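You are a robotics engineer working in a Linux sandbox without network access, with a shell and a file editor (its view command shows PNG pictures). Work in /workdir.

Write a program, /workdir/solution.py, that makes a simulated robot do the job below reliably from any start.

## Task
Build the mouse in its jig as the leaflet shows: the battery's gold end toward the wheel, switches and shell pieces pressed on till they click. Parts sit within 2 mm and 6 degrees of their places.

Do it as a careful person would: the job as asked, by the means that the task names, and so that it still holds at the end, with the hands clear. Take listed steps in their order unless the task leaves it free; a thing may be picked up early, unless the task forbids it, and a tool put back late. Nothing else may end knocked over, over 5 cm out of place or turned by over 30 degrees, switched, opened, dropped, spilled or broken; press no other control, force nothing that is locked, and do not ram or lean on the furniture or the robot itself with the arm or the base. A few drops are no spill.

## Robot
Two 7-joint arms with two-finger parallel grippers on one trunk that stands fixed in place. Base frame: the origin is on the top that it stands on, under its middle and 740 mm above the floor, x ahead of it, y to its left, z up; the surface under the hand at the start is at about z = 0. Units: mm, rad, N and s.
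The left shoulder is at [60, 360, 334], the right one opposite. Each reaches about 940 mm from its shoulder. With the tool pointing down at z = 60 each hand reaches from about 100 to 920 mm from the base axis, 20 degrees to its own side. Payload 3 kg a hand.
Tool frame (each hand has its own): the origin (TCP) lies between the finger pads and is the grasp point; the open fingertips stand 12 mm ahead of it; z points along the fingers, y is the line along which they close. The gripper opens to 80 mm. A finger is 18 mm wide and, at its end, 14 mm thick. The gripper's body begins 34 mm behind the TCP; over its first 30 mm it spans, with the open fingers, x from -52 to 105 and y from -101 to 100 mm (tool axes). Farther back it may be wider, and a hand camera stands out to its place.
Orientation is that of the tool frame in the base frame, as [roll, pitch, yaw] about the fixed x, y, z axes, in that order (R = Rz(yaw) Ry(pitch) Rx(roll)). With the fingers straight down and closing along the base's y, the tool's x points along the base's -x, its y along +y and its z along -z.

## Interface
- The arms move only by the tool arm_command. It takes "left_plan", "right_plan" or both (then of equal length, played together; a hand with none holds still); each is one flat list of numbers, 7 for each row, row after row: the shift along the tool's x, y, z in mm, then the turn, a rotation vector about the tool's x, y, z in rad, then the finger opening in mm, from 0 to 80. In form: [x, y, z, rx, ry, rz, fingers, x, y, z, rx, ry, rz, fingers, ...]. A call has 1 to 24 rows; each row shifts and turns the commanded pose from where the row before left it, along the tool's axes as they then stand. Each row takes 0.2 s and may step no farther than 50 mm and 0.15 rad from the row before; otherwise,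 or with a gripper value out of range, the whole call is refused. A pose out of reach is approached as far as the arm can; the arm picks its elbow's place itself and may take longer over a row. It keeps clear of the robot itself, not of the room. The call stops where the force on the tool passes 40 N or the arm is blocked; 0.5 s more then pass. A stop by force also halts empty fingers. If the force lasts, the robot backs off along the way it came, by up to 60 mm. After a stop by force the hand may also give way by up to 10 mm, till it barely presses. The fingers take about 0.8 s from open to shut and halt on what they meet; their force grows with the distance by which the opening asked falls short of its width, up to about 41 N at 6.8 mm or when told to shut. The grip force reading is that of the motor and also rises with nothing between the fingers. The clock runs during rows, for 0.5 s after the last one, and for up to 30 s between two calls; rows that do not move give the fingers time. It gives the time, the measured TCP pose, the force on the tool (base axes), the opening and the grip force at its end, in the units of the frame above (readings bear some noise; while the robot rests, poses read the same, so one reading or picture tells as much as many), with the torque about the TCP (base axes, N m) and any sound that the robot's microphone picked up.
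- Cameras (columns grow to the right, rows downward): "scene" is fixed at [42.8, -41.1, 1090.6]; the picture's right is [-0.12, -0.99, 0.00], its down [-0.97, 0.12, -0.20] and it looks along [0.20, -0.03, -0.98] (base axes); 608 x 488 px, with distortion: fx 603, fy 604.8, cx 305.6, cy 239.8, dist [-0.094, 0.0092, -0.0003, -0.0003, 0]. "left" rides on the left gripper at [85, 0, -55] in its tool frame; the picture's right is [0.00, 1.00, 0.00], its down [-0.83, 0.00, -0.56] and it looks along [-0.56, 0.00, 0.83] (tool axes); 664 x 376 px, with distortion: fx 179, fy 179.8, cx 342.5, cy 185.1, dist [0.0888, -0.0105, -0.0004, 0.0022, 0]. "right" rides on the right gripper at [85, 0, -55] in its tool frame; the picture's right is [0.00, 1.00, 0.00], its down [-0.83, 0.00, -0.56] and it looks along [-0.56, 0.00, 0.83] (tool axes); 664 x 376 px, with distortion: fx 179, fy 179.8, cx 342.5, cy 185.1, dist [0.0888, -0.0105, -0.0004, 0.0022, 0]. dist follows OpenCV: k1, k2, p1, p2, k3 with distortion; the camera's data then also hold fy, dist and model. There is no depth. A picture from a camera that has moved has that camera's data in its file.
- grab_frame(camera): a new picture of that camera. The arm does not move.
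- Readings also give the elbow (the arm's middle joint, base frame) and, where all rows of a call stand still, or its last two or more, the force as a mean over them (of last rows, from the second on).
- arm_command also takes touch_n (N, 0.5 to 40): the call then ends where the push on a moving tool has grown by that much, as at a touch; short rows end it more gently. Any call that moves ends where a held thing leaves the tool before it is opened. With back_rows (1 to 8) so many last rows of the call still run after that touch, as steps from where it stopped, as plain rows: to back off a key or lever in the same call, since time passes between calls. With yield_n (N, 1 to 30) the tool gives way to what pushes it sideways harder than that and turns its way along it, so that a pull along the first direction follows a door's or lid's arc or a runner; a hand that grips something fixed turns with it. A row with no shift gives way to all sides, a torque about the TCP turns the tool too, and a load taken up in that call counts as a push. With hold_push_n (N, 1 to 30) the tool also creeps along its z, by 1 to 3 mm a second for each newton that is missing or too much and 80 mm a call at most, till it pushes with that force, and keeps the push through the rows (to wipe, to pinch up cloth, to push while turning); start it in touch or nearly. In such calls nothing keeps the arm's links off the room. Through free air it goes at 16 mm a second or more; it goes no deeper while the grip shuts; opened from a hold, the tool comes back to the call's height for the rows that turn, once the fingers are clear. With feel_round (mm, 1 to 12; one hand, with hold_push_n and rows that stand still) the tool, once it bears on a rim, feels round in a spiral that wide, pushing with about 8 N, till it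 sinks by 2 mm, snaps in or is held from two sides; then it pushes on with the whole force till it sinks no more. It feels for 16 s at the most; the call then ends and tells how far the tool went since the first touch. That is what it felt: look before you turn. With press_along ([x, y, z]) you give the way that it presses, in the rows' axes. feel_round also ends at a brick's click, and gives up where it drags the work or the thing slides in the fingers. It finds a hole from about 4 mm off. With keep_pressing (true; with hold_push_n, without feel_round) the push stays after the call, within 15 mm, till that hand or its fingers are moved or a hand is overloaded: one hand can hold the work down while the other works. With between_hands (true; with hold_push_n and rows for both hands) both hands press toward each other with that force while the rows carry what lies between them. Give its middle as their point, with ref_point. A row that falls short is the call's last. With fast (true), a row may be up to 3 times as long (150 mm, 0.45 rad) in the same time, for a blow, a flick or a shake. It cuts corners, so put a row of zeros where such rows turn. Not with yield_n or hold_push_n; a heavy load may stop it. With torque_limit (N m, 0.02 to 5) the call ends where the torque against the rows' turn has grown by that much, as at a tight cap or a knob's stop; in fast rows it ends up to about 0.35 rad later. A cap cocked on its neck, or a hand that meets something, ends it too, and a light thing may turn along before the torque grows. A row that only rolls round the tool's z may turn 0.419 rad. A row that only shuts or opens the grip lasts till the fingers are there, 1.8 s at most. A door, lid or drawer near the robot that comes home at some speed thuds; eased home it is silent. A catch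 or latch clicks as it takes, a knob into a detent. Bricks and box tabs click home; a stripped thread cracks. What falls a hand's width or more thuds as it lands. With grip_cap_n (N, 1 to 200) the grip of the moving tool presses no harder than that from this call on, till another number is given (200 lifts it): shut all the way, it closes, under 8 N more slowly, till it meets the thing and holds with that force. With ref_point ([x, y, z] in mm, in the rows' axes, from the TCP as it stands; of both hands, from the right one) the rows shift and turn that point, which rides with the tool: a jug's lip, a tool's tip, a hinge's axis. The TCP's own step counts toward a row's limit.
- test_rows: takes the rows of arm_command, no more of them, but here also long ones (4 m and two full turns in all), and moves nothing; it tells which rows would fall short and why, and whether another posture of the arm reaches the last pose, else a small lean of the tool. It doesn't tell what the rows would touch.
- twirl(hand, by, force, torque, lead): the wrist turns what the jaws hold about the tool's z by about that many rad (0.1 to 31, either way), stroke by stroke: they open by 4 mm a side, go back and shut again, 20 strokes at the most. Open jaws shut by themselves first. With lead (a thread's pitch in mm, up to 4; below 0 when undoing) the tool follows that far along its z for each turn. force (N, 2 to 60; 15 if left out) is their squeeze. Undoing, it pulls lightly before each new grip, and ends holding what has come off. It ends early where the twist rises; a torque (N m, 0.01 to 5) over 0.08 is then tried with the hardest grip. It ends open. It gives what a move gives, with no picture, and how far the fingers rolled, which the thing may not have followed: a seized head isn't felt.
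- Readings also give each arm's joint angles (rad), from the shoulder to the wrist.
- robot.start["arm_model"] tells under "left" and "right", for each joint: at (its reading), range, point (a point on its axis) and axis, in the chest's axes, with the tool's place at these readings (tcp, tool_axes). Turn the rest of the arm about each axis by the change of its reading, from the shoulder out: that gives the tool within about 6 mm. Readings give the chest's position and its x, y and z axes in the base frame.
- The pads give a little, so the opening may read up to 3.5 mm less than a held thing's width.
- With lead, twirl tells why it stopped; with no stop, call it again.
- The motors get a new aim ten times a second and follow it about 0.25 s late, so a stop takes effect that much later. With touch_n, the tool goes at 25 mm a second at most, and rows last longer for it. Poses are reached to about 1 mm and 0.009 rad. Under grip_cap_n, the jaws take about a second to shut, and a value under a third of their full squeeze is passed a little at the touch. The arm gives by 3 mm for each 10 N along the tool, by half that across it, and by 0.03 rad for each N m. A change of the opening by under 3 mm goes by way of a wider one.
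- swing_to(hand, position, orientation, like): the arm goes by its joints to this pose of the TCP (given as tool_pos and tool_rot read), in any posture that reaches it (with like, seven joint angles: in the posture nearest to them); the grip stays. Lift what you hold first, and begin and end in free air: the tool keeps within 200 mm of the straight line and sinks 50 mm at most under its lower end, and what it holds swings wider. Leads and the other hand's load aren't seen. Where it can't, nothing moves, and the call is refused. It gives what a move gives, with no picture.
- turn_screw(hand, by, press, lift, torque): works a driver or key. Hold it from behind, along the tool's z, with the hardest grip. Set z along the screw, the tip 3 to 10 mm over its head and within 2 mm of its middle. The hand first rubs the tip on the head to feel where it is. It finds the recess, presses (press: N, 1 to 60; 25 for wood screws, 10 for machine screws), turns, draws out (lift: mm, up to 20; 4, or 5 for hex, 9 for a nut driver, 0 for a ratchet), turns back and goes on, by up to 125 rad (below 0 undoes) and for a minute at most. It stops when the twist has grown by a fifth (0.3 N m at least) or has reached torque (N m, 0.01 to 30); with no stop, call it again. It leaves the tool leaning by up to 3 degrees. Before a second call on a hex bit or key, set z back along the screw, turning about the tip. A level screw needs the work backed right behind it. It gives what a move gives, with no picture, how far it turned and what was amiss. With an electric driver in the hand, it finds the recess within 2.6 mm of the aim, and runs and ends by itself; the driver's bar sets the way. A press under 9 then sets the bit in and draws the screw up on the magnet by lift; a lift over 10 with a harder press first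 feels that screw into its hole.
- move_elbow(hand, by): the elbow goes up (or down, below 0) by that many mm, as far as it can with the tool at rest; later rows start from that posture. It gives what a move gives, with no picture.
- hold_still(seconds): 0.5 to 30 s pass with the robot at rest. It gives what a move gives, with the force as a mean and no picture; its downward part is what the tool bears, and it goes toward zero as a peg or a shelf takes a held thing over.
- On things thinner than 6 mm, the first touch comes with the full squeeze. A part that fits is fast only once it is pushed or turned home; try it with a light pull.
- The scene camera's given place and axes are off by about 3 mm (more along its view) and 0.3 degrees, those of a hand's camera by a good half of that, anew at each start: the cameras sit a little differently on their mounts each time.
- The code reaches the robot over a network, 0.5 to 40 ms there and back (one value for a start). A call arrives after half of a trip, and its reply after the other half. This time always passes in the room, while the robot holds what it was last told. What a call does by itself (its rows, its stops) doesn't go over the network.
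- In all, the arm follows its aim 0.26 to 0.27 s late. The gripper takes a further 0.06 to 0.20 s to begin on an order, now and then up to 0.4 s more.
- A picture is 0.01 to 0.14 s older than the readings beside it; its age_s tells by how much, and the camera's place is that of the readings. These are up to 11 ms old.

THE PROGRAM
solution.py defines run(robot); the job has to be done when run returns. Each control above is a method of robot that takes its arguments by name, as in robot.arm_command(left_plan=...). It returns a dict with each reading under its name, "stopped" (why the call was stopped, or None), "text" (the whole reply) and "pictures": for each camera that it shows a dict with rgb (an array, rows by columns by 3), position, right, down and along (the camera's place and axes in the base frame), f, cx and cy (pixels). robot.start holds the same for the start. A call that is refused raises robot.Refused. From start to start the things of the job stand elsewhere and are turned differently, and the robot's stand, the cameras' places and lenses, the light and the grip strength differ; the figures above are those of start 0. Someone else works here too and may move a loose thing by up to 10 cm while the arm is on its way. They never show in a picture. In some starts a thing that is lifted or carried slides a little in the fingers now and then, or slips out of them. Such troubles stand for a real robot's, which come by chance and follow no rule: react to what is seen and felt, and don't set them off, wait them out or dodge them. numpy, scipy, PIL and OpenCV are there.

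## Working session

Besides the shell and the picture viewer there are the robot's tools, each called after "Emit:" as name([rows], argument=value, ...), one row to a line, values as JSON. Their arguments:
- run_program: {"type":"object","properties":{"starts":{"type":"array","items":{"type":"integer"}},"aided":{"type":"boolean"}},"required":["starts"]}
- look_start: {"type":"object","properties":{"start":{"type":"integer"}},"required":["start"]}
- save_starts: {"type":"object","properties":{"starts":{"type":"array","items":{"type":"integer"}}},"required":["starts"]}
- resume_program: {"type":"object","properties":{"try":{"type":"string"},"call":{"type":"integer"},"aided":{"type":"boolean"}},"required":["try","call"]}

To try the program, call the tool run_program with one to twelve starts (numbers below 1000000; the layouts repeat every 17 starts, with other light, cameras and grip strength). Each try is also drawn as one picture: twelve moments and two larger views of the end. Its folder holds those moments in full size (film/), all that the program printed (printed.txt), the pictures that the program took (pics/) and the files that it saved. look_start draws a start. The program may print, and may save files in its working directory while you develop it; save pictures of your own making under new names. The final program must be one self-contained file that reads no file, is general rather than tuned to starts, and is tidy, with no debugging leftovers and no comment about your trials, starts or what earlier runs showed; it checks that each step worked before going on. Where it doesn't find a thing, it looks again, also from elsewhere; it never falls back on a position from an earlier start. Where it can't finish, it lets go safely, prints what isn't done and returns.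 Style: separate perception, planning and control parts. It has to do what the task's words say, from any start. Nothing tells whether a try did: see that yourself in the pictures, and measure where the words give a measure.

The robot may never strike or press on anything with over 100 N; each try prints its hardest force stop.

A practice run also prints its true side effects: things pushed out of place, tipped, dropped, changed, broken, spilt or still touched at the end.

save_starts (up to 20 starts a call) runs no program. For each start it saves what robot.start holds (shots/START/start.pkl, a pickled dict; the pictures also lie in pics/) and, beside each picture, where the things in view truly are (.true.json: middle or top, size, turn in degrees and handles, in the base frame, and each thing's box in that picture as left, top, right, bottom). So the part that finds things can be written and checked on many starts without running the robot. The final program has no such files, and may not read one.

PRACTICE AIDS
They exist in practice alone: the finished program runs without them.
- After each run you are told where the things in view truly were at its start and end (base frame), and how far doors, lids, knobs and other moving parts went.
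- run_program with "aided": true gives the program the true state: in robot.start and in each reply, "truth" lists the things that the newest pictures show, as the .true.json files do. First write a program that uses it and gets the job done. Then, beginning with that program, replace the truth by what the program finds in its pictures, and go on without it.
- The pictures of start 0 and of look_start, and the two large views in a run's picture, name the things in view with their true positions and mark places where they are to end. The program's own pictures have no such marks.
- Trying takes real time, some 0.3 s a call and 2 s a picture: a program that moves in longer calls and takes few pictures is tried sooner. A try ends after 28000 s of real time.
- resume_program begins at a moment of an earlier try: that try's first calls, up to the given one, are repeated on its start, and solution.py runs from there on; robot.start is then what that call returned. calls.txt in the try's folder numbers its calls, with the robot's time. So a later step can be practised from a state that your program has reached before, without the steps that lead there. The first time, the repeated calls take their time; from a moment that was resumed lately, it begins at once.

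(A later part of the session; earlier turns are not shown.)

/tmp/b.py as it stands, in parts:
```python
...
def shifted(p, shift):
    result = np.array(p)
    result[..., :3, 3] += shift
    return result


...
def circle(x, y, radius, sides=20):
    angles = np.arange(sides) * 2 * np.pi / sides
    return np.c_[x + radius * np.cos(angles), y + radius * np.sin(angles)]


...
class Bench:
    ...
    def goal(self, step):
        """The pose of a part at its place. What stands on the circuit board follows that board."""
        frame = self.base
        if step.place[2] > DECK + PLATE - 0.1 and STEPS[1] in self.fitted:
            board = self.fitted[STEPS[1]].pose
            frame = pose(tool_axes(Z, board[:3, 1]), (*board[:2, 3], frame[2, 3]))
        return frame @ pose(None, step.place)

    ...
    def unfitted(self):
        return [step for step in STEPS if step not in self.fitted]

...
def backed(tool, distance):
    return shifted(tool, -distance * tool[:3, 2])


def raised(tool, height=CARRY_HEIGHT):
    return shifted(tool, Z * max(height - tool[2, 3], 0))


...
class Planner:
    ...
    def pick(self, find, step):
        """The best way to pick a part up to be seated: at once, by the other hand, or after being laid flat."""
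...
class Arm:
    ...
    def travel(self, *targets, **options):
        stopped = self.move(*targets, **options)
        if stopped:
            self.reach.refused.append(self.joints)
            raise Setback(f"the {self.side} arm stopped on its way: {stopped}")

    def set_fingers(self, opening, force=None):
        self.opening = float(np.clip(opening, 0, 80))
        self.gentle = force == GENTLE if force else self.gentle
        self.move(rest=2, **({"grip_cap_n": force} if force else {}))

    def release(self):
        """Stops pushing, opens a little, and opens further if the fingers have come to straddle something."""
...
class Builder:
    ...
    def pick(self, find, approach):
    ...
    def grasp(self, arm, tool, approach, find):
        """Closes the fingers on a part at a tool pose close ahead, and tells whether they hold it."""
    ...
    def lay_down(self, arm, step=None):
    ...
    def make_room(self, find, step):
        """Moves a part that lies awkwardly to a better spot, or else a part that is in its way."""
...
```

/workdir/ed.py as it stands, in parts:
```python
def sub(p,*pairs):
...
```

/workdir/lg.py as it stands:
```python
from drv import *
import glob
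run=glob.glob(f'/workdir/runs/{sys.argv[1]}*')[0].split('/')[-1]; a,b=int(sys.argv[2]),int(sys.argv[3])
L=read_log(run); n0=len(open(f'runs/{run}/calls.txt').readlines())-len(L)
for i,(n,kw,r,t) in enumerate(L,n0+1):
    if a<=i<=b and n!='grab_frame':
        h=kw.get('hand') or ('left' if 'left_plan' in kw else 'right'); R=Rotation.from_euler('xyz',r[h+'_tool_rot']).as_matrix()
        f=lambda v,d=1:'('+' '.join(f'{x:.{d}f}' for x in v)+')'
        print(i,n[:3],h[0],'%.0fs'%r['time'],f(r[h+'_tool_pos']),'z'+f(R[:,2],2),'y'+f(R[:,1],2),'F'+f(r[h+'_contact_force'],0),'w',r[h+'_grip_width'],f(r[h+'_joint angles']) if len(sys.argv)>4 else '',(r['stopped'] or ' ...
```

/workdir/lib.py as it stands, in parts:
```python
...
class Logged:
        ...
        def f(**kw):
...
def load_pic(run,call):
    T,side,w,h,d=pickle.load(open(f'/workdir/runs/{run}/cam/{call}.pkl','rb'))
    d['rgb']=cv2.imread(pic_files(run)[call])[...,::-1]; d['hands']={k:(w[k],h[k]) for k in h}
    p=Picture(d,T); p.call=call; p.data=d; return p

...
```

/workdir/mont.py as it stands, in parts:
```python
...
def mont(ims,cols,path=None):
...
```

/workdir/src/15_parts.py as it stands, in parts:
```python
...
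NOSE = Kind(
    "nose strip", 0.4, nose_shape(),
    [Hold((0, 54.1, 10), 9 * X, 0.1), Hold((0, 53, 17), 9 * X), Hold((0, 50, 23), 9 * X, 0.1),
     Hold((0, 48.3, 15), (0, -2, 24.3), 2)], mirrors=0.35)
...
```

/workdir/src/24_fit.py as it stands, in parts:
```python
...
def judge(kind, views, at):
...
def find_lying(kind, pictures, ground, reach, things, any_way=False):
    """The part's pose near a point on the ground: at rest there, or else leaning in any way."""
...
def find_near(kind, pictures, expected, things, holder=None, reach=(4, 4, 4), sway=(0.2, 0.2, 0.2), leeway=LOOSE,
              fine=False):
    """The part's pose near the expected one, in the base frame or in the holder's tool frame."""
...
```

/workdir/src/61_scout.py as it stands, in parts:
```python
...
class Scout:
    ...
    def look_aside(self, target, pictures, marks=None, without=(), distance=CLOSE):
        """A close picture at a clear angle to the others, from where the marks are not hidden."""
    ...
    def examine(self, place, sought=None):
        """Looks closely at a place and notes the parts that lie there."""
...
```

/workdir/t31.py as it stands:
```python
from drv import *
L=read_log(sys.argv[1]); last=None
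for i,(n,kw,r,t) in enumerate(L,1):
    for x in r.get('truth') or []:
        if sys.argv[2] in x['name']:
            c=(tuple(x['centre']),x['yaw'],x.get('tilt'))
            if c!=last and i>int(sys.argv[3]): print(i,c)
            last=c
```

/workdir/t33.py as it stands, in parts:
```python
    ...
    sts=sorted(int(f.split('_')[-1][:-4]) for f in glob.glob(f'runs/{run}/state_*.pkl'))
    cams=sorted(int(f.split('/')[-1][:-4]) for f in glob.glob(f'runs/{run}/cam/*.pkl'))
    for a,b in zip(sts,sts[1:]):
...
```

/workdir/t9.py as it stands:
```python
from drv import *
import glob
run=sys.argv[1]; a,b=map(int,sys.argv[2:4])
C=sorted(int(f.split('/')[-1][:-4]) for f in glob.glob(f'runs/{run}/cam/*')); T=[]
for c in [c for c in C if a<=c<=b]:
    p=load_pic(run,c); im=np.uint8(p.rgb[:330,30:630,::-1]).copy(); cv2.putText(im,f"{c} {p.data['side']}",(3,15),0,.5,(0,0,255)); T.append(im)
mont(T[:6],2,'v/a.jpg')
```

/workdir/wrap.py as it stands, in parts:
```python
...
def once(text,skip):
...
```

```bash
cd /workdir && grep -n "DROP\|^!!\|^[0-9]" runs/044_start146/out.txt | cut -c1-110 | tail -32; python t31.py 044_start146 nose 1 | tail -22
```

```text
51:184 switch  [386s cpu 63s 363M]
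69:217 switch  [443s cpu 71s 363M]
84:241 wheel  [481s cpu 75s 363M]
95:271 battery  [533s cpu 81s 363M]
100:!! 283 it slid in the fingers 
101:283 battery  [559s cpu 85s 363M]
112:315 weight  [614s cpu 90s 363M]
123:340 weight  [654s cpu 96s 363M]
127:  DROP 351 weight [225.2 -52.5 109.5]
128:!! 352 it slipped out of the fingers 
129:352 weight  [675s cpu 101s 363M]
148:420 speed key  [798s cpu 129s 401M]
164:486 nose strip  [901s cpu 138s 401M]
168:!! 511 it slipped out of the fingers 
169:511 nose strip  [945s cpu 141s 401M]
280:!! 754 there is no room to grasp it 
281:755 nose strip  [2615s cpu 1286s 566M]
284:!! 763 there is no room to grasp it 
285:764 nose strip  [2669s cpu 1317s 566M]
322:!! 789 there is no room to grasp it 
323:790 nose strip  [3116s cpu 1714s 566M]
326:!! 798 there is no room to grasp it 
327:799 nose strip  [3175s cpu 1749s 566M]
330:!! 808 there is no room to grasp it 
331:809 nose strip  [3236s cpu 1783s 566M]
334:!! 817 there is no room to grasp it 
335:818 nose strip  [3297s cpu 1820s 566M]
338:!! 826 there is no room to grasp it 
339:827 nose strip  [3354s cpu 1853s 566M]
342:!! 836 there is no room to grasp it 
343:837 nose strip  [3411s cpu 1885s 566M]
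347:848 [3472s cpu 1920s 566M]
599 ((121.0, -103.0, 139.0), -149.0, 130)
600 ((116.0, -112.0, 59.0), -135.0, 149)
602 ((153.0, -125.0, 81.0), -56.0, 155)
603 ((138.0, -168.0, 65.0), -10.0, 159)
605 ((422.0, -48.0, 95.0), -120.0, 122)
607 ((422.0, 178.0, 107.0), -61.0, 122)
609 ((333.0, 165.0, 56.0), -103.0, 144)
611 ((412.0, 89.0, 107.0), -116.0, 123)
613 ((335.0, 150.0, 56.0), -123.0, 134)
615 ((356.0, 160.0, 79.0), 67.0, 143)
616 ((371.0, 176.0, 64.0), 100.0, 144)
618 ((436.0, 171.0, 74.0), 90.0, 149)
619 ((457.0, 182.0, 58.0), 87.0, 148)
621 ((476.0, 175.0, 148.0), 76.0, 153)
622 ((372.0, 470.0, 456.0), 89.0, 135)
666 ((372.0, 470.0, 456.0), 90.0, 135)
667 ((372.0, 470.0, 456.0), 89.0, 135)
681 ((372.0, 470.0, 456.0), 90.0, 135)
686 ((372.0, 470.0, 456.0), 89.0, 135)
687 ((372.0, 470.0, 456.0), 90.0, 135)
689 ((372.0, 470.0, 456.0), 89.0, 135)
691 ((372.0, 470.0, 456.0), 90.0, 135)
```

```bash
cd /workdir && python t31.py 044_start146 nose 490 | head -12; python lg.py 044_start146 494 516 | cut -c1-180; sed -n 164,176p runs/044_start146/out.txt | cut -c1-150; python t9.py 044_start146 498 520
```

```text
495 ((304.0, -324.0, 17.0), -26.0, 88)
496 ((295.0, -322.0, 99.0), -26.0, 88)
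498 ((322.0, -215.0, 101.0), 29.0, 96)
499 ((367.0, 46.0, 120.0), -179.0, 131)
500 ((366.0, 47.0, 120.0), -179.0, 131)
501 ((367.0, 47.0, 120.0), -179.0, 131)
503 ((366.0, 47.0, 120.0), -179.0, 131)
504 ((366.0, 47.0, 120.0), -178.0, 131)
505 ((359.0, -159.0, 125.0), 156.0, 163)
506 ((360.0, -159.0, 124.0), 156.0, 163)
511 ((342.0, -172.0, 18.0), -134.0, 86)
512 ((341.0, -172.0, 17.0), -134.0, 87)
494 swi l 766s (308.3 -314.6 26.5) z(0.00 -0.00 -1.00) y(0.92 -0.40 0.00) F(-0 -0 0) w 18.1   
495 arm l 767s (308.2 -314.4 25.8) z(0.00 -0.00 -1.00) y(0.92 -0.40 0.00) F(0 1 -1) w 8.8   
496 arm l 769s (299.4 -312.8 108.7) z(-0.00 -0.00 -1.00) y(0.92 -0.40 -0.00) F(0 1 0) w 8.8   
498 swi l 771s (320.5 -205.1 111.6) z(-0.35 -0.02 -0.94) y(0.80 0.51 -0.31) F(1 -0 0) w 8.8   
499 swi l 774s (375.0 48.9 131.1) z(-0.30 -0.86 -0.42) y(-0.77 -0.04 0.63) F(-0 0 0) w 8.8   
500 swi r 779s (290.9 -23.9 199.3) z(0.01 0.84 -0.55) y(-0.82 -0.30 -0.48) F(0 -1 -0) w 13.7   
501 arm r 780s (291.5 41.1 157.0) z(0.01 0.84 -0.55) y(-0.82 -0.31 -0.48) F(-0 -0 0) w 13.7   
503 arm r 781s (290.2 -24.0 200.3) z(0.01 0.84 -0.55) y(-0.82 -0.31 -0.48) F(-1 0 -1) w 13.7   
504 swi r 786s (379.8 -470.1 470.5) z(0.00 0.00 -1.00) y(0.00 1.00 0.00) F(0 1 -1) w 13.7   
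505 swi l 787s (360.7 -152.6 136.7) z(-0.38 -0.89 -0.24) y(-0.92 0.39 -0.03) F(-1 -0 0) w 8.8   
506 swi r 792s (368.9 -270.1 191.9) z(-0.67 0.70 -0.27) y(-0.58 -0.71 -0.39) F(-1 0 0) w 13.7   
507 arm r 793s (317.4 -214.9 170.5) z(-0.66 0.70 -0.27) y(-0.58 -0.71 -0.39) F(-0 -1 0) w 13.7   
509 arm r 794s (370.9 -268.6 191.5) z(-0.66 0.70 -0.27) y(-0.58 -0.71 -0.39) F(-0 0 0) w 13.7   
510 swi r 799s (380.3 -470.6 470.1) z(0.00 -0.00 -1.00) y(-0.00 1.00 -0.00) F(-1 -0 -1) w 13.7   
511 swi l 802s (338.3 -110.8 151.9) z(-0.22 -0.18 -0.96) y(0.08 0.98 -0.20) F(-0 0 0) w 0.1   
512 swi l 803s (337.9 -104.2 144.3) z(-0.23 -0.16 -0.96) y(0.07 0.98 -0.18) F(0 -1 -2) w 0.1   the held thing left the tool; the commanded pose  
513 arm l 804s (338.7 -106.2 175.8) z(-0.23 -0.16 -0.96) y(0.07 0.98 -0.18) F(1 1 1) w 0.1   
514 swi l 809s (294.0 11.9 108.0) z(0.44 -0.12 -0.89) y(-0.87 0.17 -0.46) F(0 0 0) w 0.1   
516 swi l 811s (362.0 -37.2 126.3) z(0.46 -0.06 -0.88) y(-0.85 -0.29 -0.43) F(0 0 1) w 0.1   
486 nose strip  [901s cpu 138s 401M]
  again 0.44 0.09 cost 5.1
  grasp left [-0.11 -0.04 -0.15] [-0.1 -0.  -0. ] width 8.8 of 9.4 [ 0.5  1.2 -0.8] 0
  held 3 [-0.06 -0.32 -0.85] [ 0.1 -0.2  1.8] 43 1.26 8.8
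!! 511 it slipped out of the fingers 
511 nose strip  [945s cpu 141s 401M]
  !! the left arm stopped in a swing: stopped (left hand): the held thing left the tool; the commanded pose is now the measured one [[0.91 0.36 0.   2
  board 515 [-0.03 -0.06  0.  ] [0.  0.  0.3] 1.76
  examined 523 [ 338. -169.   17.] 80 2 False ('nose strip', array([ 341.2, -173. ,   16.1]), 0.86)
  again 1.1 0.15 cost 1.3
  grasp left [ 0.17  0.8  -0.44] [-0.1  0.2 -0.1] width 4.4 of 5.1 [-0.3  0.1 -0.2] 0.5
  laid 536 [360. 135.  16.] [-0.26  0.24 -1.38] [-0.   0.  -0.2] [-0.02 -1.   -0.04]
  examined 604 [ 143. -139.   17.] 12 2 False None
```

View /workdir/v/a.jpg

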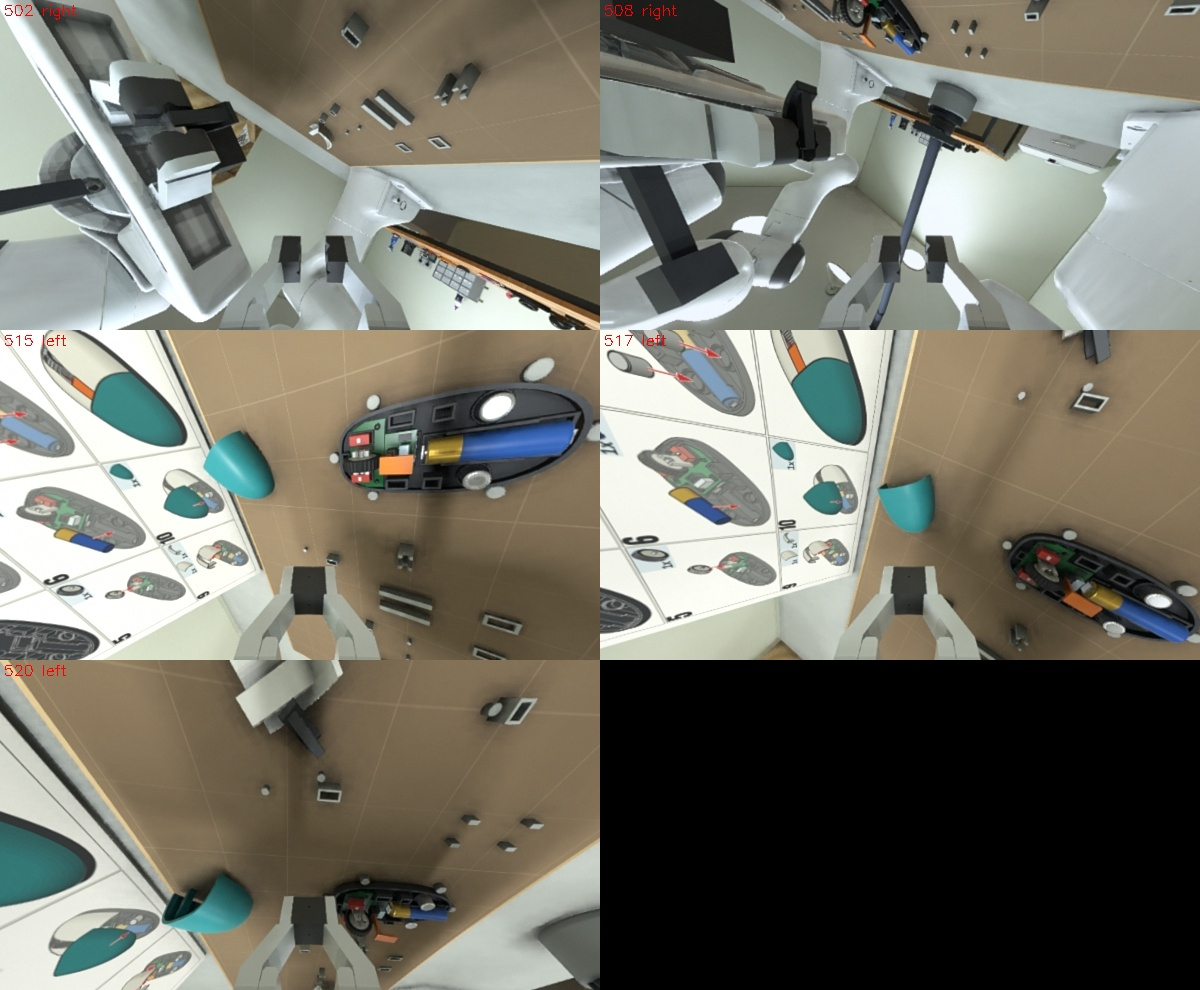

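```bash
cd /workdir && python lg.py 044_start146 528 545 | cut -c1-180; python t31.py 044_start146 nose 525 | head -9; python - <<'E'
from drv import *
import glob
run='044_start146'
C=sorted(int(f.split('/')[-1][:-4]) for f in glob.glob(f'runs/{run}/cam/*')); T=[]
for c in [c for c in C if 526<=c<=560]:
    p=load_pic(run,c)
    if p.data['side']=='left':
        im=cv2.resize(np.uint8(p.rgb[170:320,270:420,::-1]),(400,400),interpolation=cv2.INTER_CUBIC); cv2.putText(im,f"{c}",(3,15),0,.5,(0,0,255)); T.append(im)
mont(T[:3],3,'v/a.jpg')
E
```

```text
528 arm l 828s (327.9 -162.0 41.6) z(0.27 -0.23 -0.94) y(-0.70 -0.72 -0.02) F(-0 -0 1) w 13.1   
529 swi l 829s (329.8 -162.7 39.3) z(0.26 -0.23 -0.94) y(-0.70 -0.72 -0.02) F(-0 0 -0) w 13.1   
530 swi l 830s (333.3 -165.3 28.6) z(0.26 -0.23 -0.94) y(-0.70 -0.72 -0.02) F(0 -0 -0) w 13.1   
531 arm l 831s (333.3 -165.1 27.6) z(0.27 -0.23 -0.94) y(-0.70 -0.72 -0.02) F(0 0 1) w 13.1   
532 arm l 833s (333.5 -165.0 27.5) z(0.26 -0.23 -0.94) y(-0.70 -0.72 -0.02) F(-0 0 -0) w 4.4   
533 arm l 835s (303.0 -156.1 109.1) z(0.26 -0.23 -0.94) y(-0.70 -0.72 -0.02) F(-0 -0 -1) w 4.4   
534 swi l 837s (350.4 129.9 110.4) z(0.29 0.19 -0.94) y(0.50 -0.87 -0.02) F(-1 0 0) w 4.4   
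535 arm l 838s (350.1 129.2 40.0) z(0.29 0.19 -0.94) y(0.50 -0.87 -0.02) F(0 0 0) w 4.4   
536 arm l 842s (350.1 129.5 27.0) z(0.30 0.19 -0.94) y(0.50 -0.87 -0.02) F(-0 0 0) w 4.4  eft hand): the force on the tool changed by as muc 
537 arm l 843s (350.7 130.0 27.1) z(0.30 0.19 -0.94) y(0.50 -0.87 -0.02) F(0 1 -0) w 9.3   
538 arm l 845s (344.4 126.8 110.1) z(0.29 0.19 -0.94) y(0.50 -0.87 -0.02) F(0 1 -0) w 9.3   
539 swi l 848s (309.9 130.9 104.4) z(-0.04 0.00 -1.00) y(-0.02 -1.00 -0.00) F(-0 0 -0) w 9.3   
540 swi l 850s (314.3 145.4 69.1) z(-0.16 0.03 -0.99) y(-0.22 -0.98 0.00) F(0 0 -0) w 9.3   
541 arm l 850s (314.3 145.3 69.3) z(-0.16 0.03 -0.99) y(-0.21 -0.98 0.00) F(1 -0 1) w 9.3   
543 swi l 852s (305.7 95.6 100.8) z(-0.05 -0.00 -1.00) y(-0.51 -0.86 0.03) F(0 -0 -1) w 9.3   
544 swi l 853s (316.2 -119.2 117.3) z(0.06 -0.25 -0.97) y(-0.86 -0.50 0.07) F(0 -0 -0) w 9.3   
532 ((341.0, -172.0, 17.0), -135.0, 89)
533 ((310.0, -163.0, 99.0), -135.0, 89)
534 ((359.0, 135.0, 100.0), -61.0, 89)
535 ((359.0, 134.0, 30.0), -61.0, 89)
536 ((359.0, 135.0, 17.0), -61.0, 89)
537 ((361.0, 136.0, 17.0), -61.0, 114)
538 ((355.0, 133.0, 100.0), -61.0, 114)
539 ((318.0, 131.0, 90.0), -92.0, 137)
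540 ((320.0, 144.0, 54.0), -103.0, 144)
```

View /workdir/v/a.jpg

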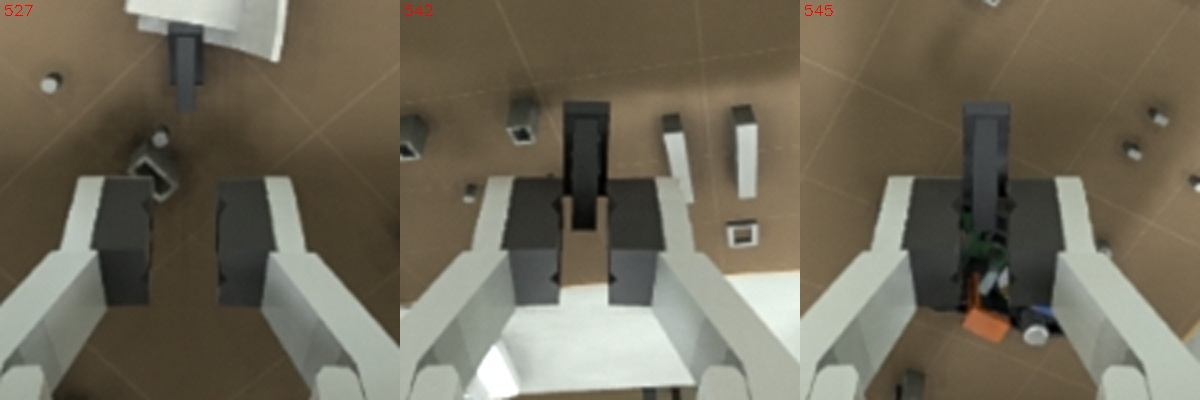

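```bash
cd /workdir && grep -n "DROP\|^!!\|^[0-9]" runs/044_start150/out.txt | cut -c1-110 | tail -42;  grep -n "DROP\|^!!\|^[0-9]" runs/044_start151/out.txt | cut -c1-130 | tail -38
```

```text
45:279 switch  [673s cpu 142s 596M]
47:!! 285 the right arm stopped on its way: out of reach 
48:286 switch  [708s cpu 155s 596M]
52:!! 293 it is no longer where it was seen 
53:293 switch  [722s cpu 158s 596M]
63:  DROP 314 switch [287.6 -66.7 109.8]
64:!! 315 it slipped out of the fingers 
65:315 switch  [759s cpu 163s 596M]
107:435 switch  [945s cpu 187s 596M]
114:!! 466 the right arm stopped on its way: out of reach 
115:467 switch  [980s cpu 196s 596M]
142:536 wheel  [1083s cpu 222s 596M]
153:566 battery  [1113s cpu 226s 596M]
156:  DROP 574 battery [ 372.1 -186.2  109.5]
157:!! 575 it slipped out of the fingers 
158:575 battery  [1123s cpu 228s 596M]
165:!! 595 it slid in the fingers 
166:595 battery  [1145s cpu 235s 596M]
178:628 weight  [1192s cpu 239s 596M]
186:  DROP 661 weight [371.5 -14.9 108.7]
187:!! 662 it slipped out of the fingers 
188:662 weight  [1250s cpu 254s 596M]
202:697 weight  [1298s cpu 265s 596M]
214:721 speed key  [1336s cpu 273s 596M]
217:  DROP 739 speed key [346.8  33.8 136.2]
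218:!! 740 it slipped out of the fingers 
219:740 speed key  [1365s cpu 277s 596M]
237:814 nose strip  [1476s cpu 288s 596M]
246:!! 867 it slipped out of the fingers 
247:867 nose strip  [1549s cpu 296s 596M]
250:!! 940 there is no room to grasp it 
251:941 nose strip  [1653s cpu 318s 596M]
266:!! 1016 it slipped out of the fingers 
267:1016 nose strip  [1751s cpu 329s 596M]
276:!! 1073 the left arm stopped on its way: out of reach 
277:1073 nose strip  [1828s cpu 337s 596M]
290:1109 left button  [1895s cpu 342s 596M]
298:!! 1153 it slipped out of the fingers 
299:1153 left button  [1969s cpu 347s 596M]
306:!! 1191 it slipped out of the fingers 
307:1191 left button  [2043s cpu 370s 596M]
379:1501 [2463s cpu 487s 596M]
77:!! 259 it slipped out of the fingers 
78:259 switch  [764s cpu 192s 401M]
109:323 wheel  [869s cpu 209s 401M]
120:353 battery  [905s cpu 215s 401M]
127:!! 367 it slid in the fingers 
128:368 battery  [927s cpu 218s 401M]
139:399 weight  [965s cpu 222s 401M]
152:425 weight  [993s cpu 227s 401M]
156:  DROP 436 weight [223.1 -56.4 110. ]
157:!! 437 it slipped out of the fingers 
158:437 weight  [1012s cpu 231s 401M]
177:504 speed key  [1091s cpu 251s 418M]
180:!! 514 the fingers missed it 
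181:514 speed key  [1098s cpu 253s 418M]
186:  DROP 534 speed key [236.5 -18.6 102.7]
187:!! 535 it slipped out of the fingers 
188:536 speed key  [1122s cpu 256s 418M]
208:613 nose strip  [1216s cpu 266s 418M]
211:  DROP 625 nose strip [ 366.  -117.7  146.2]
212:!! 626 it slipped out of the fingers 
213:626 nose strip  [1236s cpu 268s 418M]
218:!! 648 the fingers missed it 
219:648 nose strip  [1265s cpu 274s 418M]
225:!! 680 it slipped out of the fingers 
226:680 nose strip  [1374s cpu 313s 418M]
230:!! 757 there is no room to grasp it 
231:758 nose strip  [1481s cpu 336s 534M]
234:!! 766 there is no room to grasp it 
235:767 nose strip  [1501s cpu 341s 534M]
238:!! 776 there is no room to grasp it 
239:777 nose strip  [1519s cpu 346s 534M]
242:!! 786 there is no room to grasp it 
243:787 nose strip  [1533s cpu 350s 534M]
246:!! 796 there is no room to grasp it 
247:797 nose strip  [1551s cpu 355s 534M]
250:!! 805 there is no room to grasp it 
251:806 nose strip  [1570s cpu 360s 534M]
255:816 [1592s cpu 365s 534M]
```

```bash
cd /workdir && sed -n 208,232p runs/044_start151/out.txt | cut -c1-150;  python t31.py 044_start151 nose 620 | head -14; python lg.py 044_start151 672 682 | cut -c1-150; echo; sed -n 290,312p runs/044_start150/out.txt | cut -c1-150; python t31.py 044_start150 left 1140 | head -20;  python lg.py 044_start150 1186 1192 | cut -c1-150
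```

```text
613 nose strip  [1216s cpu 266s 418M]
  again 0.4 0.16 cost 5.0
  grasp right [-0.34  0.52  0.01] [-0.  -0.1  0.2] width 8.7 of 9.4 [ 0.8 -0.3 -0.6] 0
  DROP 625 nose strip [ 366.  -117.7  146.2]
!! 626 it slipped out of the fingers 
626 nose strip  [1236s cpu 268s 418M]
  board 629 [-0.14 -0.36  0.  ] [-0.  0.  0.] 1.56
  examined 637 [ 395. -104.   17.] 146 2 False ('nose strip', array([ 394.5, -104.2,   16.3]), 0.8)
  again 0.84 0.17 cost 20.6
  grasp left [-0.06 -0.2   0.01] [ 0.   0.1 -0.2] width 0.0 of 24.5 [-0.2 -0.9  0.6] 1.2
!! 648 the fingers missed it 
648 nose strip  [1265s cpu 274s 418M]
  board 650 [ 0.03 -0.32  0.  ] [-0.  0. -0.] 1.55
  review 656 [-4.96  0.77  0.01] [ 0.  -0.   9.2] -0.25
  examined 667 [ 389. -163.   17.] 136 3 True ('nose strip', array([ 388.9, -163.3,   16. ]), 0.73)
  again 0.68 0.47 cost 22.7
  grasp right [0.64 0.29 0.66] [ 0.   0.  -0.1] width 23.4 of 24.5 [ 0.1 -0.8  0.3] 1.2
!! 680 it slipped out of the fingers 
680 nose strip  [1374s cpu 313s 418M]
  board 682 [ 0.02 -0.46  0.  ] [-0.   0.   0.1] 1.59
  examined 751 [268. 343.  16.] 26 2 False None
  examined 757 [ 467. -203.    4.] 59 2 False ('nose strip', array([ 470.9, -194.8,    4. ]), 1.24)
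!! 757 there is no room to grasp it 
758 nose strip  [1481s cpu 336s 534M]
  board 760 [-0.24 -0.2   0.  ] [ 0.   0.  -0.1] 1.57
621 ((370.0, 37.0, 17.0), -26.0, 88)
622 ((350.0, 36.0, 102.0), -27.0, 88)
624 ((348.0, -82.0, 146.0), 102.0, 103)
625 ((367.0, -110.0, 134.0), 18.0, 159)
626 ((395.0, -104.0, 17.0), -115.0, 83)
646 ((389.0, -164.0, 17.0), 168.0, 83)
677 ((389.0, -163.0, 17.0), 168.0, 82)
678 ((353.0, -165.0, 100.0), 168.0, 82)
680 ((471.0, -195.0, 4.0), -10.0, 87)
673 arm r 1214s (385.0 -163.2 39.2) z(0.44 0.03 -0.90) y(0.06 -1.00 -0.00) F(-0 0 -1) w 31.8   
674 swi r 1215s (387.4 -162.9 38.3) z(0.44 0.03 -0.90) y(0.06 -1.00 -0.00) F(0 0 -0) w 31.8   
675 swi r 1216s (392.7 -162.8 28.3) z(0.44 0.03 -0.90) y(0.06 -1.00 -0.00) F(0 -0 -0) w 31.8   
676 arm r 1217s (393.4 -162.4 27.8) z(0.44 0.03 -0.90) y(0.06 -1.00 -0.00) F(1 0 0) w 31.8   
677 arm r 1219s (393.3 -162.4 27.7) z(0.44 0.03 -0.90) y(0.06 -1.00 -0.00) F(0 -1 0) w 23.4   
678 arm r 1220s (357.8 -164.0 110.9) z(0.44 0.03 -0.90) y(0.06 -1.00 -0.00) F(1 0 -1) w 23.4   
680 swi r 1224s (409.5 -197.7 110.8) z(-0.14 -0.42 -0.90) y(-0.88 0.48 -0.08) F(0 -0 1) w 5.3  : the held thing left the tool; the commanded pose 
681 swi r 1226s (288.4 21.8 81.3) z(-0.22 -0.26 -0.94) y(-0.87 0.50 0.07) F(0 -1 -0) w 0.0   

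1109 left button  [1895s cpu 342s 596M]
  again 0.98 0.26 cost 4.8
  grasp left [ 0.41 -0.18  0.12] [0.1 0.1 0.2] width 9.2 of 10.0 [0.1 0.1 0. ] 0
  REFUSED 1125 swing_to left [ 378.62 -205.45  156.77]
  held 3 [0.28 0.15 1.29] [-3.1 -0.9  0.8] 85 0.87 9.2
  held 2 [ 0.31 -0.18 -0.47] [-0.2 -0.  -0.3] 76 0.83 9.2
  REFUSED 1139 swing_to right [372.97  13.66 178.22]
  grasp right [ 0.53 -0.86  0.08] [ 0.2 -0.1 -0.2] width 53.9 of 56.0 [ 0.2 -0.2 -0.4] 0
!! 1153 it slipped out of the fingers 
1153 left button  [1969s cpu 347s 596M]
  board 1156 [0.33 0.05 0.  ] [ 0.  -0.   0.2] 1.51
  examined 1164 [372.  74.  25.] 713 2 False ('right button', array([365.4,  91.6,  20.8]), 0.9)
  examined 1166 [372.  74.  25.] 598 3 True ('left button', array([385.1,  59.3,  22.1]), 0.91)
  again 0.95 0.57 cost 4.9
  grasp left [ 0.99 -0.19  0.06] [ 0.1 -0.2 -0.1] width 9.1 of 10.0 [ 0.  -1.3 -0.6] 0
  held 3 [-0.25 -0.11  1.27] [0.2 0.8 1.6] 90 0.79 9.0
!! 1191 it slipped out of the fingers 
1191 left button  [2043s cpu 370s 596M]
  board 1193 [ 0.14  0.2  -0.  ] [-0.  -0.  -0.2] 1.61
  !! the right arm finds no free way [[ 1.45  0.42  0.21  2.25 -1.22  0.35 -0.96]]
  !! the right arm finds no free way [[-1.71  0.05 -0.54  2.77  0.55  1.28 -0.79]]
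  examined 1286 [ 466. -178.    4.] 12 2 False None
  REFUSED 1298 swing_to right [100.49  80.69 110.29]
1146 ((386.0, 16.0, 175.0), 43.0, 65)
1147 ((337.0, 36.0, 113.0), 19.0, 99)
1153 ((385.0, 60.0, 22.0), -85.0, 145)
1175 ((384.0, 59.0, 23.0), -83.0, 149)
1176 ((356.0, 56.0, 84.0), -83.0, 149)
1178 ((320.0, -213.0, 123.0), -31.0, 112)
1179 ((320.0, -213.0, 124.0), -31.0, 113)
1180 ((320.0, -213.0, 123.0), -31.0, 113)
1182 ((319.0, -213.0, 123.0), -31.0, 113)
1183 ((320.0, -213.0, 123.0), -31.0, 113)
1184 ((353.0, -192.0, 163.0), -138.0, 114)
1185 ((385.0, -174.0, 108.0), -165.0, 126)
1186 ((385.0, -174.0, 108.0), -164.0, 126)
1187 ((385.0, -173.0, 108.0), -164.0, 126)
1190 ((385.0, -174.0, 109.0), -164.0, 126)
1191 ((473.0, -198.0, 13.0), 180.0, 159)
1186 swi r 2120s (462.6 -253.7 197.7) z(-0.14 0.91 -0.38) y(-0.98 -0.07 0.19) F(-1 -0 -1) w 0.0   
1187 arm r 2122s (450.7 -179.0 167.3) z(-0.13 0.92 -0.38) y(-0.98 -0.06 0.19) F(1 0 -1) w 0.0   
1189 arm r 2122s (462.8 -251.5 198.9) z(-0.13 0.92 -0.38) y(-0.98 -0.06 0.19) F(-0 -0 -0) w 0.0   
1190 swi r 2127s (380.2 -469.7 469.9) z(0.00 -0.00 -1.00) y(-0.00 1.00 -0.00) F(-0 -1 0) w 0.0   
1191 swi l 2129s (394.6 -136.5 155.3) z(0.86 0.06 -0.50) y(-0.41 0.67 -0.62) F(-1 1 0) w 0.0   the held thing left the tool; the commanded pose  
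1192 swi l 2132s (215.7 -62.8 100.2) z(0.01 0.00 -1.00) y(-0.53 -0.85 -0.00) F(0 -1 -0) w 0.0   
```

```bash
cd /workdir && grep -n "def nose_shape" -A10 src/15_parts.py; grep -h -A3 "of 24.5" runs/04[3-4]*/out.txt | cut -c1-150; cat t35.py; python - <<'E'
from drv import *
import matplotlib
E
python - <<'E'
from drv import *
v=NOSE.shape.skin
im=np.full((700,500,3),255,np.uint8)
for p in v: cv2.circle(im,(int((p[1]-38)*20),int(680-p[2]*20)),2,(0,0,0) if abs(p[0])>3 else (0,0,255),-1)
for z in range(0,32,5): cv2.putText(im,str(z),(0,680-z*20),0,.5,(255,0,0))
for y in range(40,62,5): cv2.putText(im,str(y),((y-38)*20,695),0,.5,(255,0,0))
cv2.imwrite('v/a.jpg',cv2.resize(im,None,fx=.6,fy=.6,interpolation=cv2.INTER_AREA)); print(np.round(NOSE.shape.rests,2))
E
```

```text
101:def nose_shape():
102-    share = np.linspace(0, 1, 7)
103-    bow = 55.5 + 0.4 * share - 2.7 * share ** 4
104-    outer = np.c_[bow - 5.8 * share ** 2, RIM + 19.1 * share]
105-    inner = np.c_[bow - 2 - 3.9 * share ** 2, RIM + 17.2 * share]
106-    return Shape([prism(np.r_[outer, inner[::-1]], -4.7, 4.7, DARK, 0), block(0, 49.4, 4.9, 2.9, 2.8, 21.5, DARK)])
107-
108-
109-def spins(axis, count):
110-    return [pose(turn(axis * 2 * np.pi * i / count)) for i in range(count)]
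111-
  grasp left [-0.06 -0.2   0.01] [ 0.   0.1 -0.2] width 0.0 of 24.5 [-0.2 -0.9  0.6] 1.2
!! 648 the fingers missed it 
648 nose strip  [1265s cpu 274s 418M]
  board 650 [ 0.03 -0.32  0.  ] [-0.  0. -0.] 1.55
--
  grasp right [0.64 0.29 0.66] [ 0.   0.  -0.1] width 23.4 of 24.5 [ 0.1 -0.8  0.3] 1.2
!! 680 it slipped out of the fingers 
680 nose strip  [1374s cpu 313s 418M]
  board 682 [ 0.02 -0.46  0.  ] [-0.   0.   0.1] 1.59
--
  grasp right [-0.3  -0.77 -0.12] [ 0.1  0.1 -0.1] width 23.3 of 24.5 [ 0.2  0.1 -0.3] 1.2
  held 3 [ 0.84 -0.19 -0.57] [-0.8  4.9  0. ] 41 1.27 23.3
  REFUSED 774 swing_to right [351.46 124.35 110.  ]
  laid 780 [350. 124.  18.] [ 0.24 -0.65 -0.35] [0.  0.1 0.1] [-0.84 -0.53 -0.11]
--
  grasp right [0.04 0.1  0.11] [-0.  -0.1  0. ] width 23.6 of 24.5 [ 0.1 -0.2 -0.6] 1.2
!! 808 it slipped out of the fingers 
808 nose strip  [1538s cpu 356s 580M]
  board 810 [-0.05 -0.18  0.  ] [-0.   0.  -0.1] 1.65
from drv import *
import glob
run='042_start137'
sts=sorted(int(f.split('_')[-1][:-4]) for f in glob.glob(f'runs/{run}/state_*.pkl'))
for i,up in ((9,(.95,.29,.1)),(9,(-.95,.29,.1)),(10,(0,1,0)),(12,(0,-1,0)),(2,(1,0,0)),(4,(1,0,0)),(6,(1,0,0))):
    c,step=sts[i],STEPS[i]
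    b=offline(run,c,c); k=step.kind
    b.bench.loose=[f for f in b.bench.loose if f.kind is not k]
    spot=b.bench.free_spot()
    f=Find(k,lying(k,unit(up),1,spot)); b.bench.loose.append(f)
    a=b.planner.pick(f,step); b.bench.loose.remove(f)
    a.arm.held=Find(k,inverse(a.path[-1])@f.pose); a.arm.readings[a.arm.side+'_grip_width']=a.width-1
    t=time.time(); l=b.planner.laying(a.arm,step)
    P=l.path[-1]@a.arm.held.pose
    print(k.name,up,round(a.cost,1),'w',round(a.width,1),'tool',a.path[-1][2,:3],'->',P[2,:3],'drop',round(apply(P,k.shape.vertices)[:,2].min()-12,1),round(l.cost,1),round(time.time()-t),'s', bool(b.planner.meeting(a.arm,step)),flush=True)
[[ 0.    1.    0.03]
 [-0.   -0.96 -0.26]
 [ 0.95  0.29  0.1 ]
 [-0.95  0.29  0.1 ]
 [ 0.92 -0.    0.4 ]
 [-0.92  0.    0.4 ]
 [-0.   -0.75  0.67]
 [-0.    0.    1.  ]]Traceback (most recent call last):
  File "<stdin>", line 2, in <module>
ModuleNotFoundError: No module named 'matplotlib'
```

View /workdir/v/a.jpg

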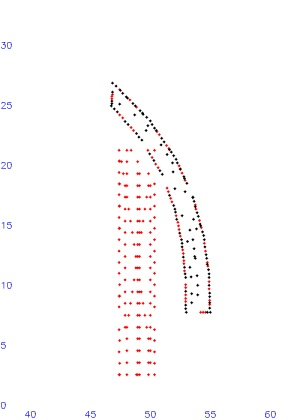

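```bash
cd /workdir && grep -l "of 24.5" runs/04[3-4]*/out.txt; cat src/17_hand.py | head -30; python - <<'E'
from drv import *
import glob
T=[]
for run,a,b in (('044_start151',640,645),('044_start151',670,679),('044_start147',752,762),('044_start147',798,808)):
  C=sorted(int(f.split('/')[-1][:-4]) for f in glob.glob(f'runs/{run}/cam/*'))
  for c in [c for c in C if a<=c<=b]:
    p=load_pic(run,c)
    im=cv2.resize(np.uint8(p.rgb[150:310,265:425,::-1]),(300,300),interpolation=cv2.INTER_CUBIC); cv2.putText(im,f"{c}",(3,15),0,.5,(0,0,255)); T.append(im)
mont(T[:8],4,'v/a.jpg')
E
python t31.py 044_start147 nose 735 | head -24; sed -n '/^7[0-9][0-9] nose/,/^9[0-9][0-9] /p' runs/044_start147/out.txt | cut -c1-140 | head -30
```

```text
runs/044_start151/out.txt
runs/044_start153/out.txt
TIP = 12.0
CAMERA_MOUNT = pose(tool_axes((-0.5608, 0, 0.828), -X), (85, 0, -55))
FINGER_BOXES = np.array([((-9, 0, -6), (9, 14, TIP)), ((-10, 8, -14), (10, 20, -6)),
                         ((-10.5, 11, -37), (10.5, 26, -14))])
BODY_BOXES = np.array([((-22, -103, -70), (22, 103, -35)), ((-32, -103, -104), (32, 103, -70)),
                       ((-52, -22, -78), (-20, 22, -37)), ((-20, -90, -158), (20, 90, -100)),
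                       ((-45, -20, -230), (45, 20, -100)), ((-36, -40, -230), (36, 40, -100)),
                       ((20, -14, -90), (100, 14, -66)), ((73, -17, -75), (100, 17, -47)),
                       ((85, -17, -88), (114, 17, -56))], float)
CAMERA_BOXES = 3


def hand_boxes(opening):
    fingers = FINGER_BOXES + Y * opening / 2
    return np.sort(np.concatenate([fingers, fingers * (1, -1, 1), BODY_BOXES]), 1)


def hand_shape(opening):
    return Shape([block(*(low + high)[:2] / 2, *(high - low)[:2], low[2], high[2], GREY)
                  for low, high in hand_boxes(opening)[:-CAMERA_BOXES]])


def box_marks(boxes, spacing):
    """Points over the faces of the boxes, at most this far apart."""
    marks = []
    for low, high in boxes:
        counts = np.ceil((high - low) / spacing).astype(int) + 1
        points = np.array(list(itertools.product(*map(np.linspace, low, high, counts))))
        marks.append(points[box_distance(points, low, high) > -1e-6])
    marks = np.concatenate(marks)
736 ((345.0, 21.0, 101.0), 170.0, 87)
738 ((312.0, 30.0, 153.0), 78.0, 125)
739 ((330.0, 44.0, 147.0), 21.0, 169)
740 ((329.0, 44.0, 147.0), 21.0, 169)
745 ((364.0, -84.0, 134.0), 21.0, 149)
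746 ((362.0, -94.0, 176.0), -156.0, 16)
750 ((363.0, -94.0, 176.0), -156.0, 16)
751 ((362.0, -94.0, 176.0), -156.0, 16)
752 ((334.0, 98.0, 112.0), 159.0, 65)
753 ((334.0, 97.0, 112.0), 159.0, 65)
754 ((334.0, 98.0, 112.0), 159.0, 65)
760 ((334.0, 97.0, 112.0), 159.0, 65)
765 ((373.0, -22.0, 140.0), 90.0, 48)
766 ((380.0, -161.0, 131.0), -20.0, 61)
767 ((380.0, -160.0, 131.0), -19.0, 61)
770 ((380.0, -161.0, 131.0), -20.0, 61)
771 ((380.0, -160.0, 131.0), -19.0, 61)
772 ((398.0, -131.0, 152.0), -5.0, 13)
773 ((369.0, -125.0, 149.0), -28.0, 51)
779 ((302.0, -36.0, 93.0), -91.0, 1)
781 ((299.0, -37.0, 44.0), -91.0, 1)
783 ((302.0, -36.0, 42.0), -91.0, 1)
784 ((302.0, -37.0, 38.0), -91.0, 1)
785 ((302.0, -36.0, 27.0), -91.0, 1)
727 nose strip  [1238s cpu 209s 550M]
  again 0.25 0.17 cost 4.4
  grasp right [0.05 0.09 0.26] [-0. -0.  0.] width 8.1 of 9.4 [ 0.1 -0.5 -0.3] 0
  held 3 [ 0.56 -0.2  -0.09] [ 0.  -0.3  0.1] 39 1.15 8.1
  held 2 [ 0.17 -0.17 -0.37] [-0.1  0.5  0.7] 25 1.1 8.1
  grasp left [ 0.04  0.12 -0.35] [-0.1  0.1 -0.2] width 8.5 of 9.4 [-0.3  0.3  0.9] 0
  held 3 [ 0.66 -0.16  0.22] [-0.3 -2.4 -0.1] 30 1.08 8.5
  held 1 [ 0.05 -0.2   0.11] [-0.4 -0.1  0. ] 19 0.85 8.5
  hover 781 left [ 0.25 53.8  31.32] [-126.  -125.8   -2.3]
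  held 1 [ 0.18 -0.21  0.16] [-0.5  0.5  0. ] 28 1.14 8.5
   poke [0.04 0.56 0.02] 4 0 8.5
  base 792 [-0.09 -0.25 -0.06] [-0.  -0.  -0.8] 1.36 placed [0.07 0.09 0.14] [ 2.4  0.1 -0.1] 0.86 true [-0.3 -0.3 -0. ] yaw -91.0 tilt 0
   still wheel 1.02 [-0.2   0.14 -0.25] [ 0.1 -0.  -0.2]
   still weight 1.15 [ 0.02 -0.09  0.01] [-0.  0. -0.]
   still weight 1.04 [0.16 0.4  0.04] [ 0. -0. -0.]
792 left button  [1327s cpu 217s 550M]
  again 0.96 0.24 cost 4.2
  grasp left [ 0.79 -0.55  0.08] [ 0.1  0.2 -0.1] width 8.8 of 10.0 [ 0.4 -0.4 -0.5] 0
  held 3 [ 0.71 -0.04  1.82] [-6.  -1.1  1.9] 85 0.84 8.8
  held 2 [-0.63 -0.23 -0.01] [-0.2 -2.2 -0.3] 80 0.79 8.8
  REFUSED 823 swing_to right [362.97  34.82 154.52]
  grasp right [0.13 0.78 0.58] [-0.1  0.   0.1] width 54.3 of 56.0 [1.2 3.2 0.6] 0
  held 3 [-0.21 -0.11  0.48] [-0.4  1.6  0.9] 114 0.74 54.3
  held 1 [-0.43  0.06 -1.01] [ 0.7 -3.8 -0.5] 119 1.02 54.3
!! 846 it slid in the fingers 
846 left button  [1394s cpu 223s 550M]
  board 848 [ 0.08 -0.2  -0.  ] [-0.   0.   0.2] 1.49
  DROP 859 left button [ 360.8 -131.3  125.6]
!! 860 it slipped out of the fingers 
860 left button  [1412s cpu 225s 550M]
```

View /workdir/v/a.jpg

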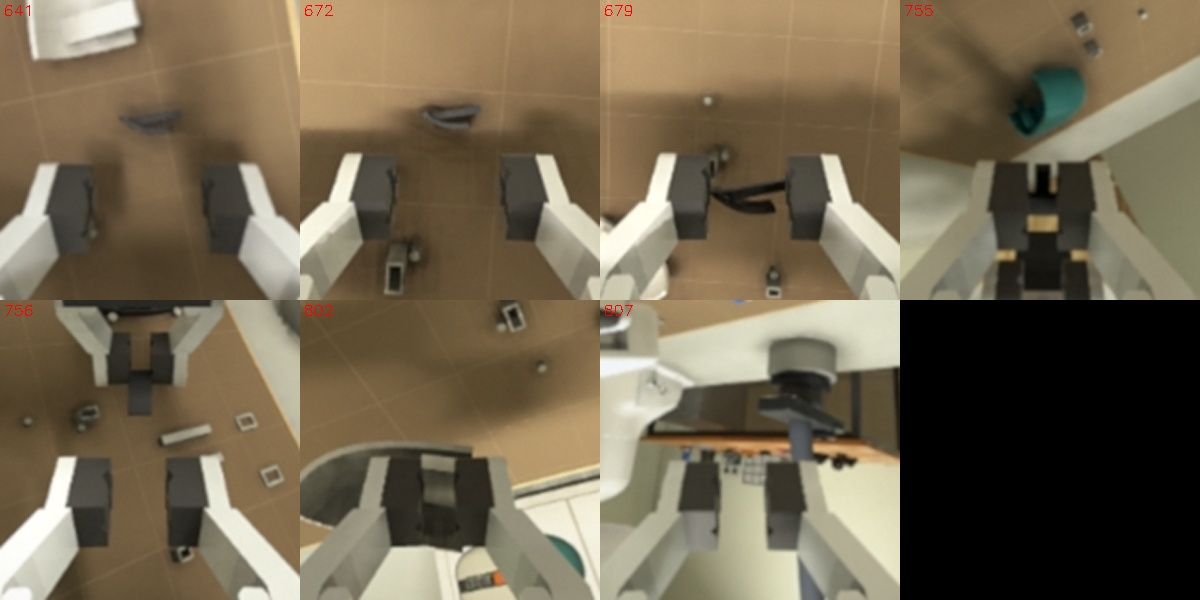

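```bash
cd /workdir && cat ed.py && cp -r src src_bak44 && cat > e.py <<'E'
from ed import sub
sub('60','EMPTY = 0.3','EMPTY = 0.55')
sub('62','''        arm.release()
        arm.travel(*(backed(arm.aim, distance) for distance in (2, 6, 20)), raised(backed(arm.aim, 20)), step=15)
''','''        arm.release()
        arm.travel(backed(arm.aim, 2), backed(arm.aim, 5))
        arm.set_fingers(arm.opening + 2.5 * RELEASE)
        arm.travel(backed(arm.aim, 15), raised(backed(arm.aim, 15)), step=15)
''',
'''        if not self.grasp(arm, tool, approach, find):
            find.sure = False
''','''        self.planner.lost_holds[find.kind].append(approach.width)
        if not self.grasp(arm, tool, approach, find):
            find.sure = False
''',
'''        arm.travel(approach.lift, approach.path[0], step=20)
        return arm
''','''        arm.travel(approach.lift, approach.path[0], step=20)
        self.planner.lost_holds[find.kind].pop()
        return arm
''',
'''            if approach:
                return self.pick(find, approach)
            self.make_room(find, step)
''','''            if not approach:
                self.make_room(find, step)
            elif step.kind is NOSE and approach.cost > DEAD_END:
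                self.scout.examine(*self.lay_down(self.pick(find, replace(approach, makeshift=True)), step))
            else:
                return self.pick(find, approach)
''',
'''functools.partial(self.fit, step), 10)''','''functools.partial(self.fit, step), 14)''')
sub('44','''        self.seat_grasps = functools.cache(self.seat_grasps)
''','''        self.seat_grasps = functools.cache(self.seat_grasps)
        # The widths at which parts got away as they were picked up. A button's sloping tip is distrusted at once.
        self.lost_holds = {kind: [56, 56] * (kind in (LEFT_BUTTON, RIGHT_BUTTON)) for kind in KINDS}
''',
'''        options, number = options[free], number[free]
        found = [pick''','''        options, number = options[free], number[free]
        losses = (np.abs(options.widths[:, None] - self.lost_holds[find.kind]) < 2).sum(1)
        costs += 2 * losses * (losses - 1)
        found = [pick''',
'0.006 * places[:, 2]','0.006 * (places[:, 1] + places[:, 2] - 80)')
sub('61',('        places.sort(key=lambda place','            find = judge('),
'''        places.sort(key=lambda place: np.linalg.norm(place - self.last_seen))
        while places and len(pictures) < 5:
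            pictures.append(self.look_aside(middle, pictures, middle[None] + 20 * Z, distance=130))
        seated = (find_near(kind, pictures[:3], shifted(self.bench.goal(step), 2 * Z), things)
                  for step in self.bench.unfitted() if places and step.kind is kind)
        astray = (find_lying(kind, pictures[:3], place + height * Z, 14, things, True)
                  for place in places for height in (4, 15))
        for guess in itertools.chain(seated, astray):
''')
E
python e.py; grep -n "def search_mouse" -A24 src/61_scout.py; grep -n "def find_near" -A32 src/24_fit.py
```

```text
def sub(p,*pairs):
    import glob
    p=p if p.endswith('.py') else glob.glob(f'/workdir/src/{p}*')[0]
    s=open(p).read()
    for a,b in zip(pairs[::2],pairs[1::2]):
        if isinstance(a,tuple):
            i=s.index(a[0]); j=s.index(a[1],i) if a[1] else len(s); s=s[:i]+b+s[j:]
        else:
            assert a in s,(p,a); s=s.replace(a,b)
    open(p,'w').write(s)
196:    def search_mouse(self, kind):
197-        """Looks for a part that has fallen onto the mouse: three pictures suggest where, two more must bear it out."""
198-        middle, things, finds = apply(self.bench.base, DECK * Z), self.bench.things(), []
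199-        pictures = [self.look(middle, from_above, MEDIUM)]
200-        places = apply(self.bench.base, lattice(20, 30, 60, 0))
201-        places = [place for place in places if may_have_colours(pictures[0], place + DECK * Z, kind)]
202-        places.sort(key=lambda place: np.linalg.norm(place - self.last_seen))
203-        while places and len(pictures) < 5:
204-            pictures.append(self.look_aside(middle, pictures, middle[None] + 20 * Z, distance=130))
205-        seated = (find_near(kind, pictures[:3], shifted(self.bench.goal(step), 2 * Z), things)
206-                  for step in self.bench.unfitted() if places and step.kind is kind)
207-        astray = (find_lying(kind, pictures[:3], place + height * Z, 14, things, True)
208-                  for place in places for height in (4, 15))
209-        for guess in itertools.chain(seated, astray):
210-            find = judge(kind, views_of(pictures[3:], guess.centre, 1.3 * kind.shape.radius, things=things), guess.pose)
211-            print('  in mouse', LOG.n, apply(inverse(self.bench.base), find.centre).round(), round(float(guess.quality), 2), round(float(find.quality), 2))
212-            if min(guess.quality, find.quality) > 0.58 and self.bench.is_possible(find):
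213-                finds.append(replace(find, sure=True))
214-                if find.quality > 0.75:
215-                    break
216-        self.bench.loose += sorted(finds, key=merit)[-1:]
217-
218-    def checks(self, step):
219-        """Finds the mouse, which has play in the jig, and the newest part in it: from two sides, then from four."""
220-        part = Find(step.kind, self.bench.goal(step))
239:def find_near(kind, pictures, expected, things, holder=None, reach=(4, 4, 4), sway=(0.2, 0.2, 0.2), leeway=LOOSE,
240-              fine=False):
241-    """The part's pose near the expected one, in the base frame or in the holder's tool frame."""
242-    centre = apply(expected, kind.shape.centre)
243-    views = views_of(pictures, centre, 1.15 * kind.shape.radius + max(reach), holder, things)
244-    slack, twist_step = (0.7, 0.015) if fine else (max(0.6, kind.shape.radius / 30), 0.1)
245-    poses = [turned_about(expected, twist, centre) for twist in lattice(twist_step, *sway)]
246-    guesses = search(kind, views, poses, lattice(1.6 * slack, *reach), slack, 4)
247-    find = best_fit(kind, views, [expected] + guesses, leeway, expected)
248-    find.pose = twin_nearest(kind, find.pose, expected)
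249-    return find
```

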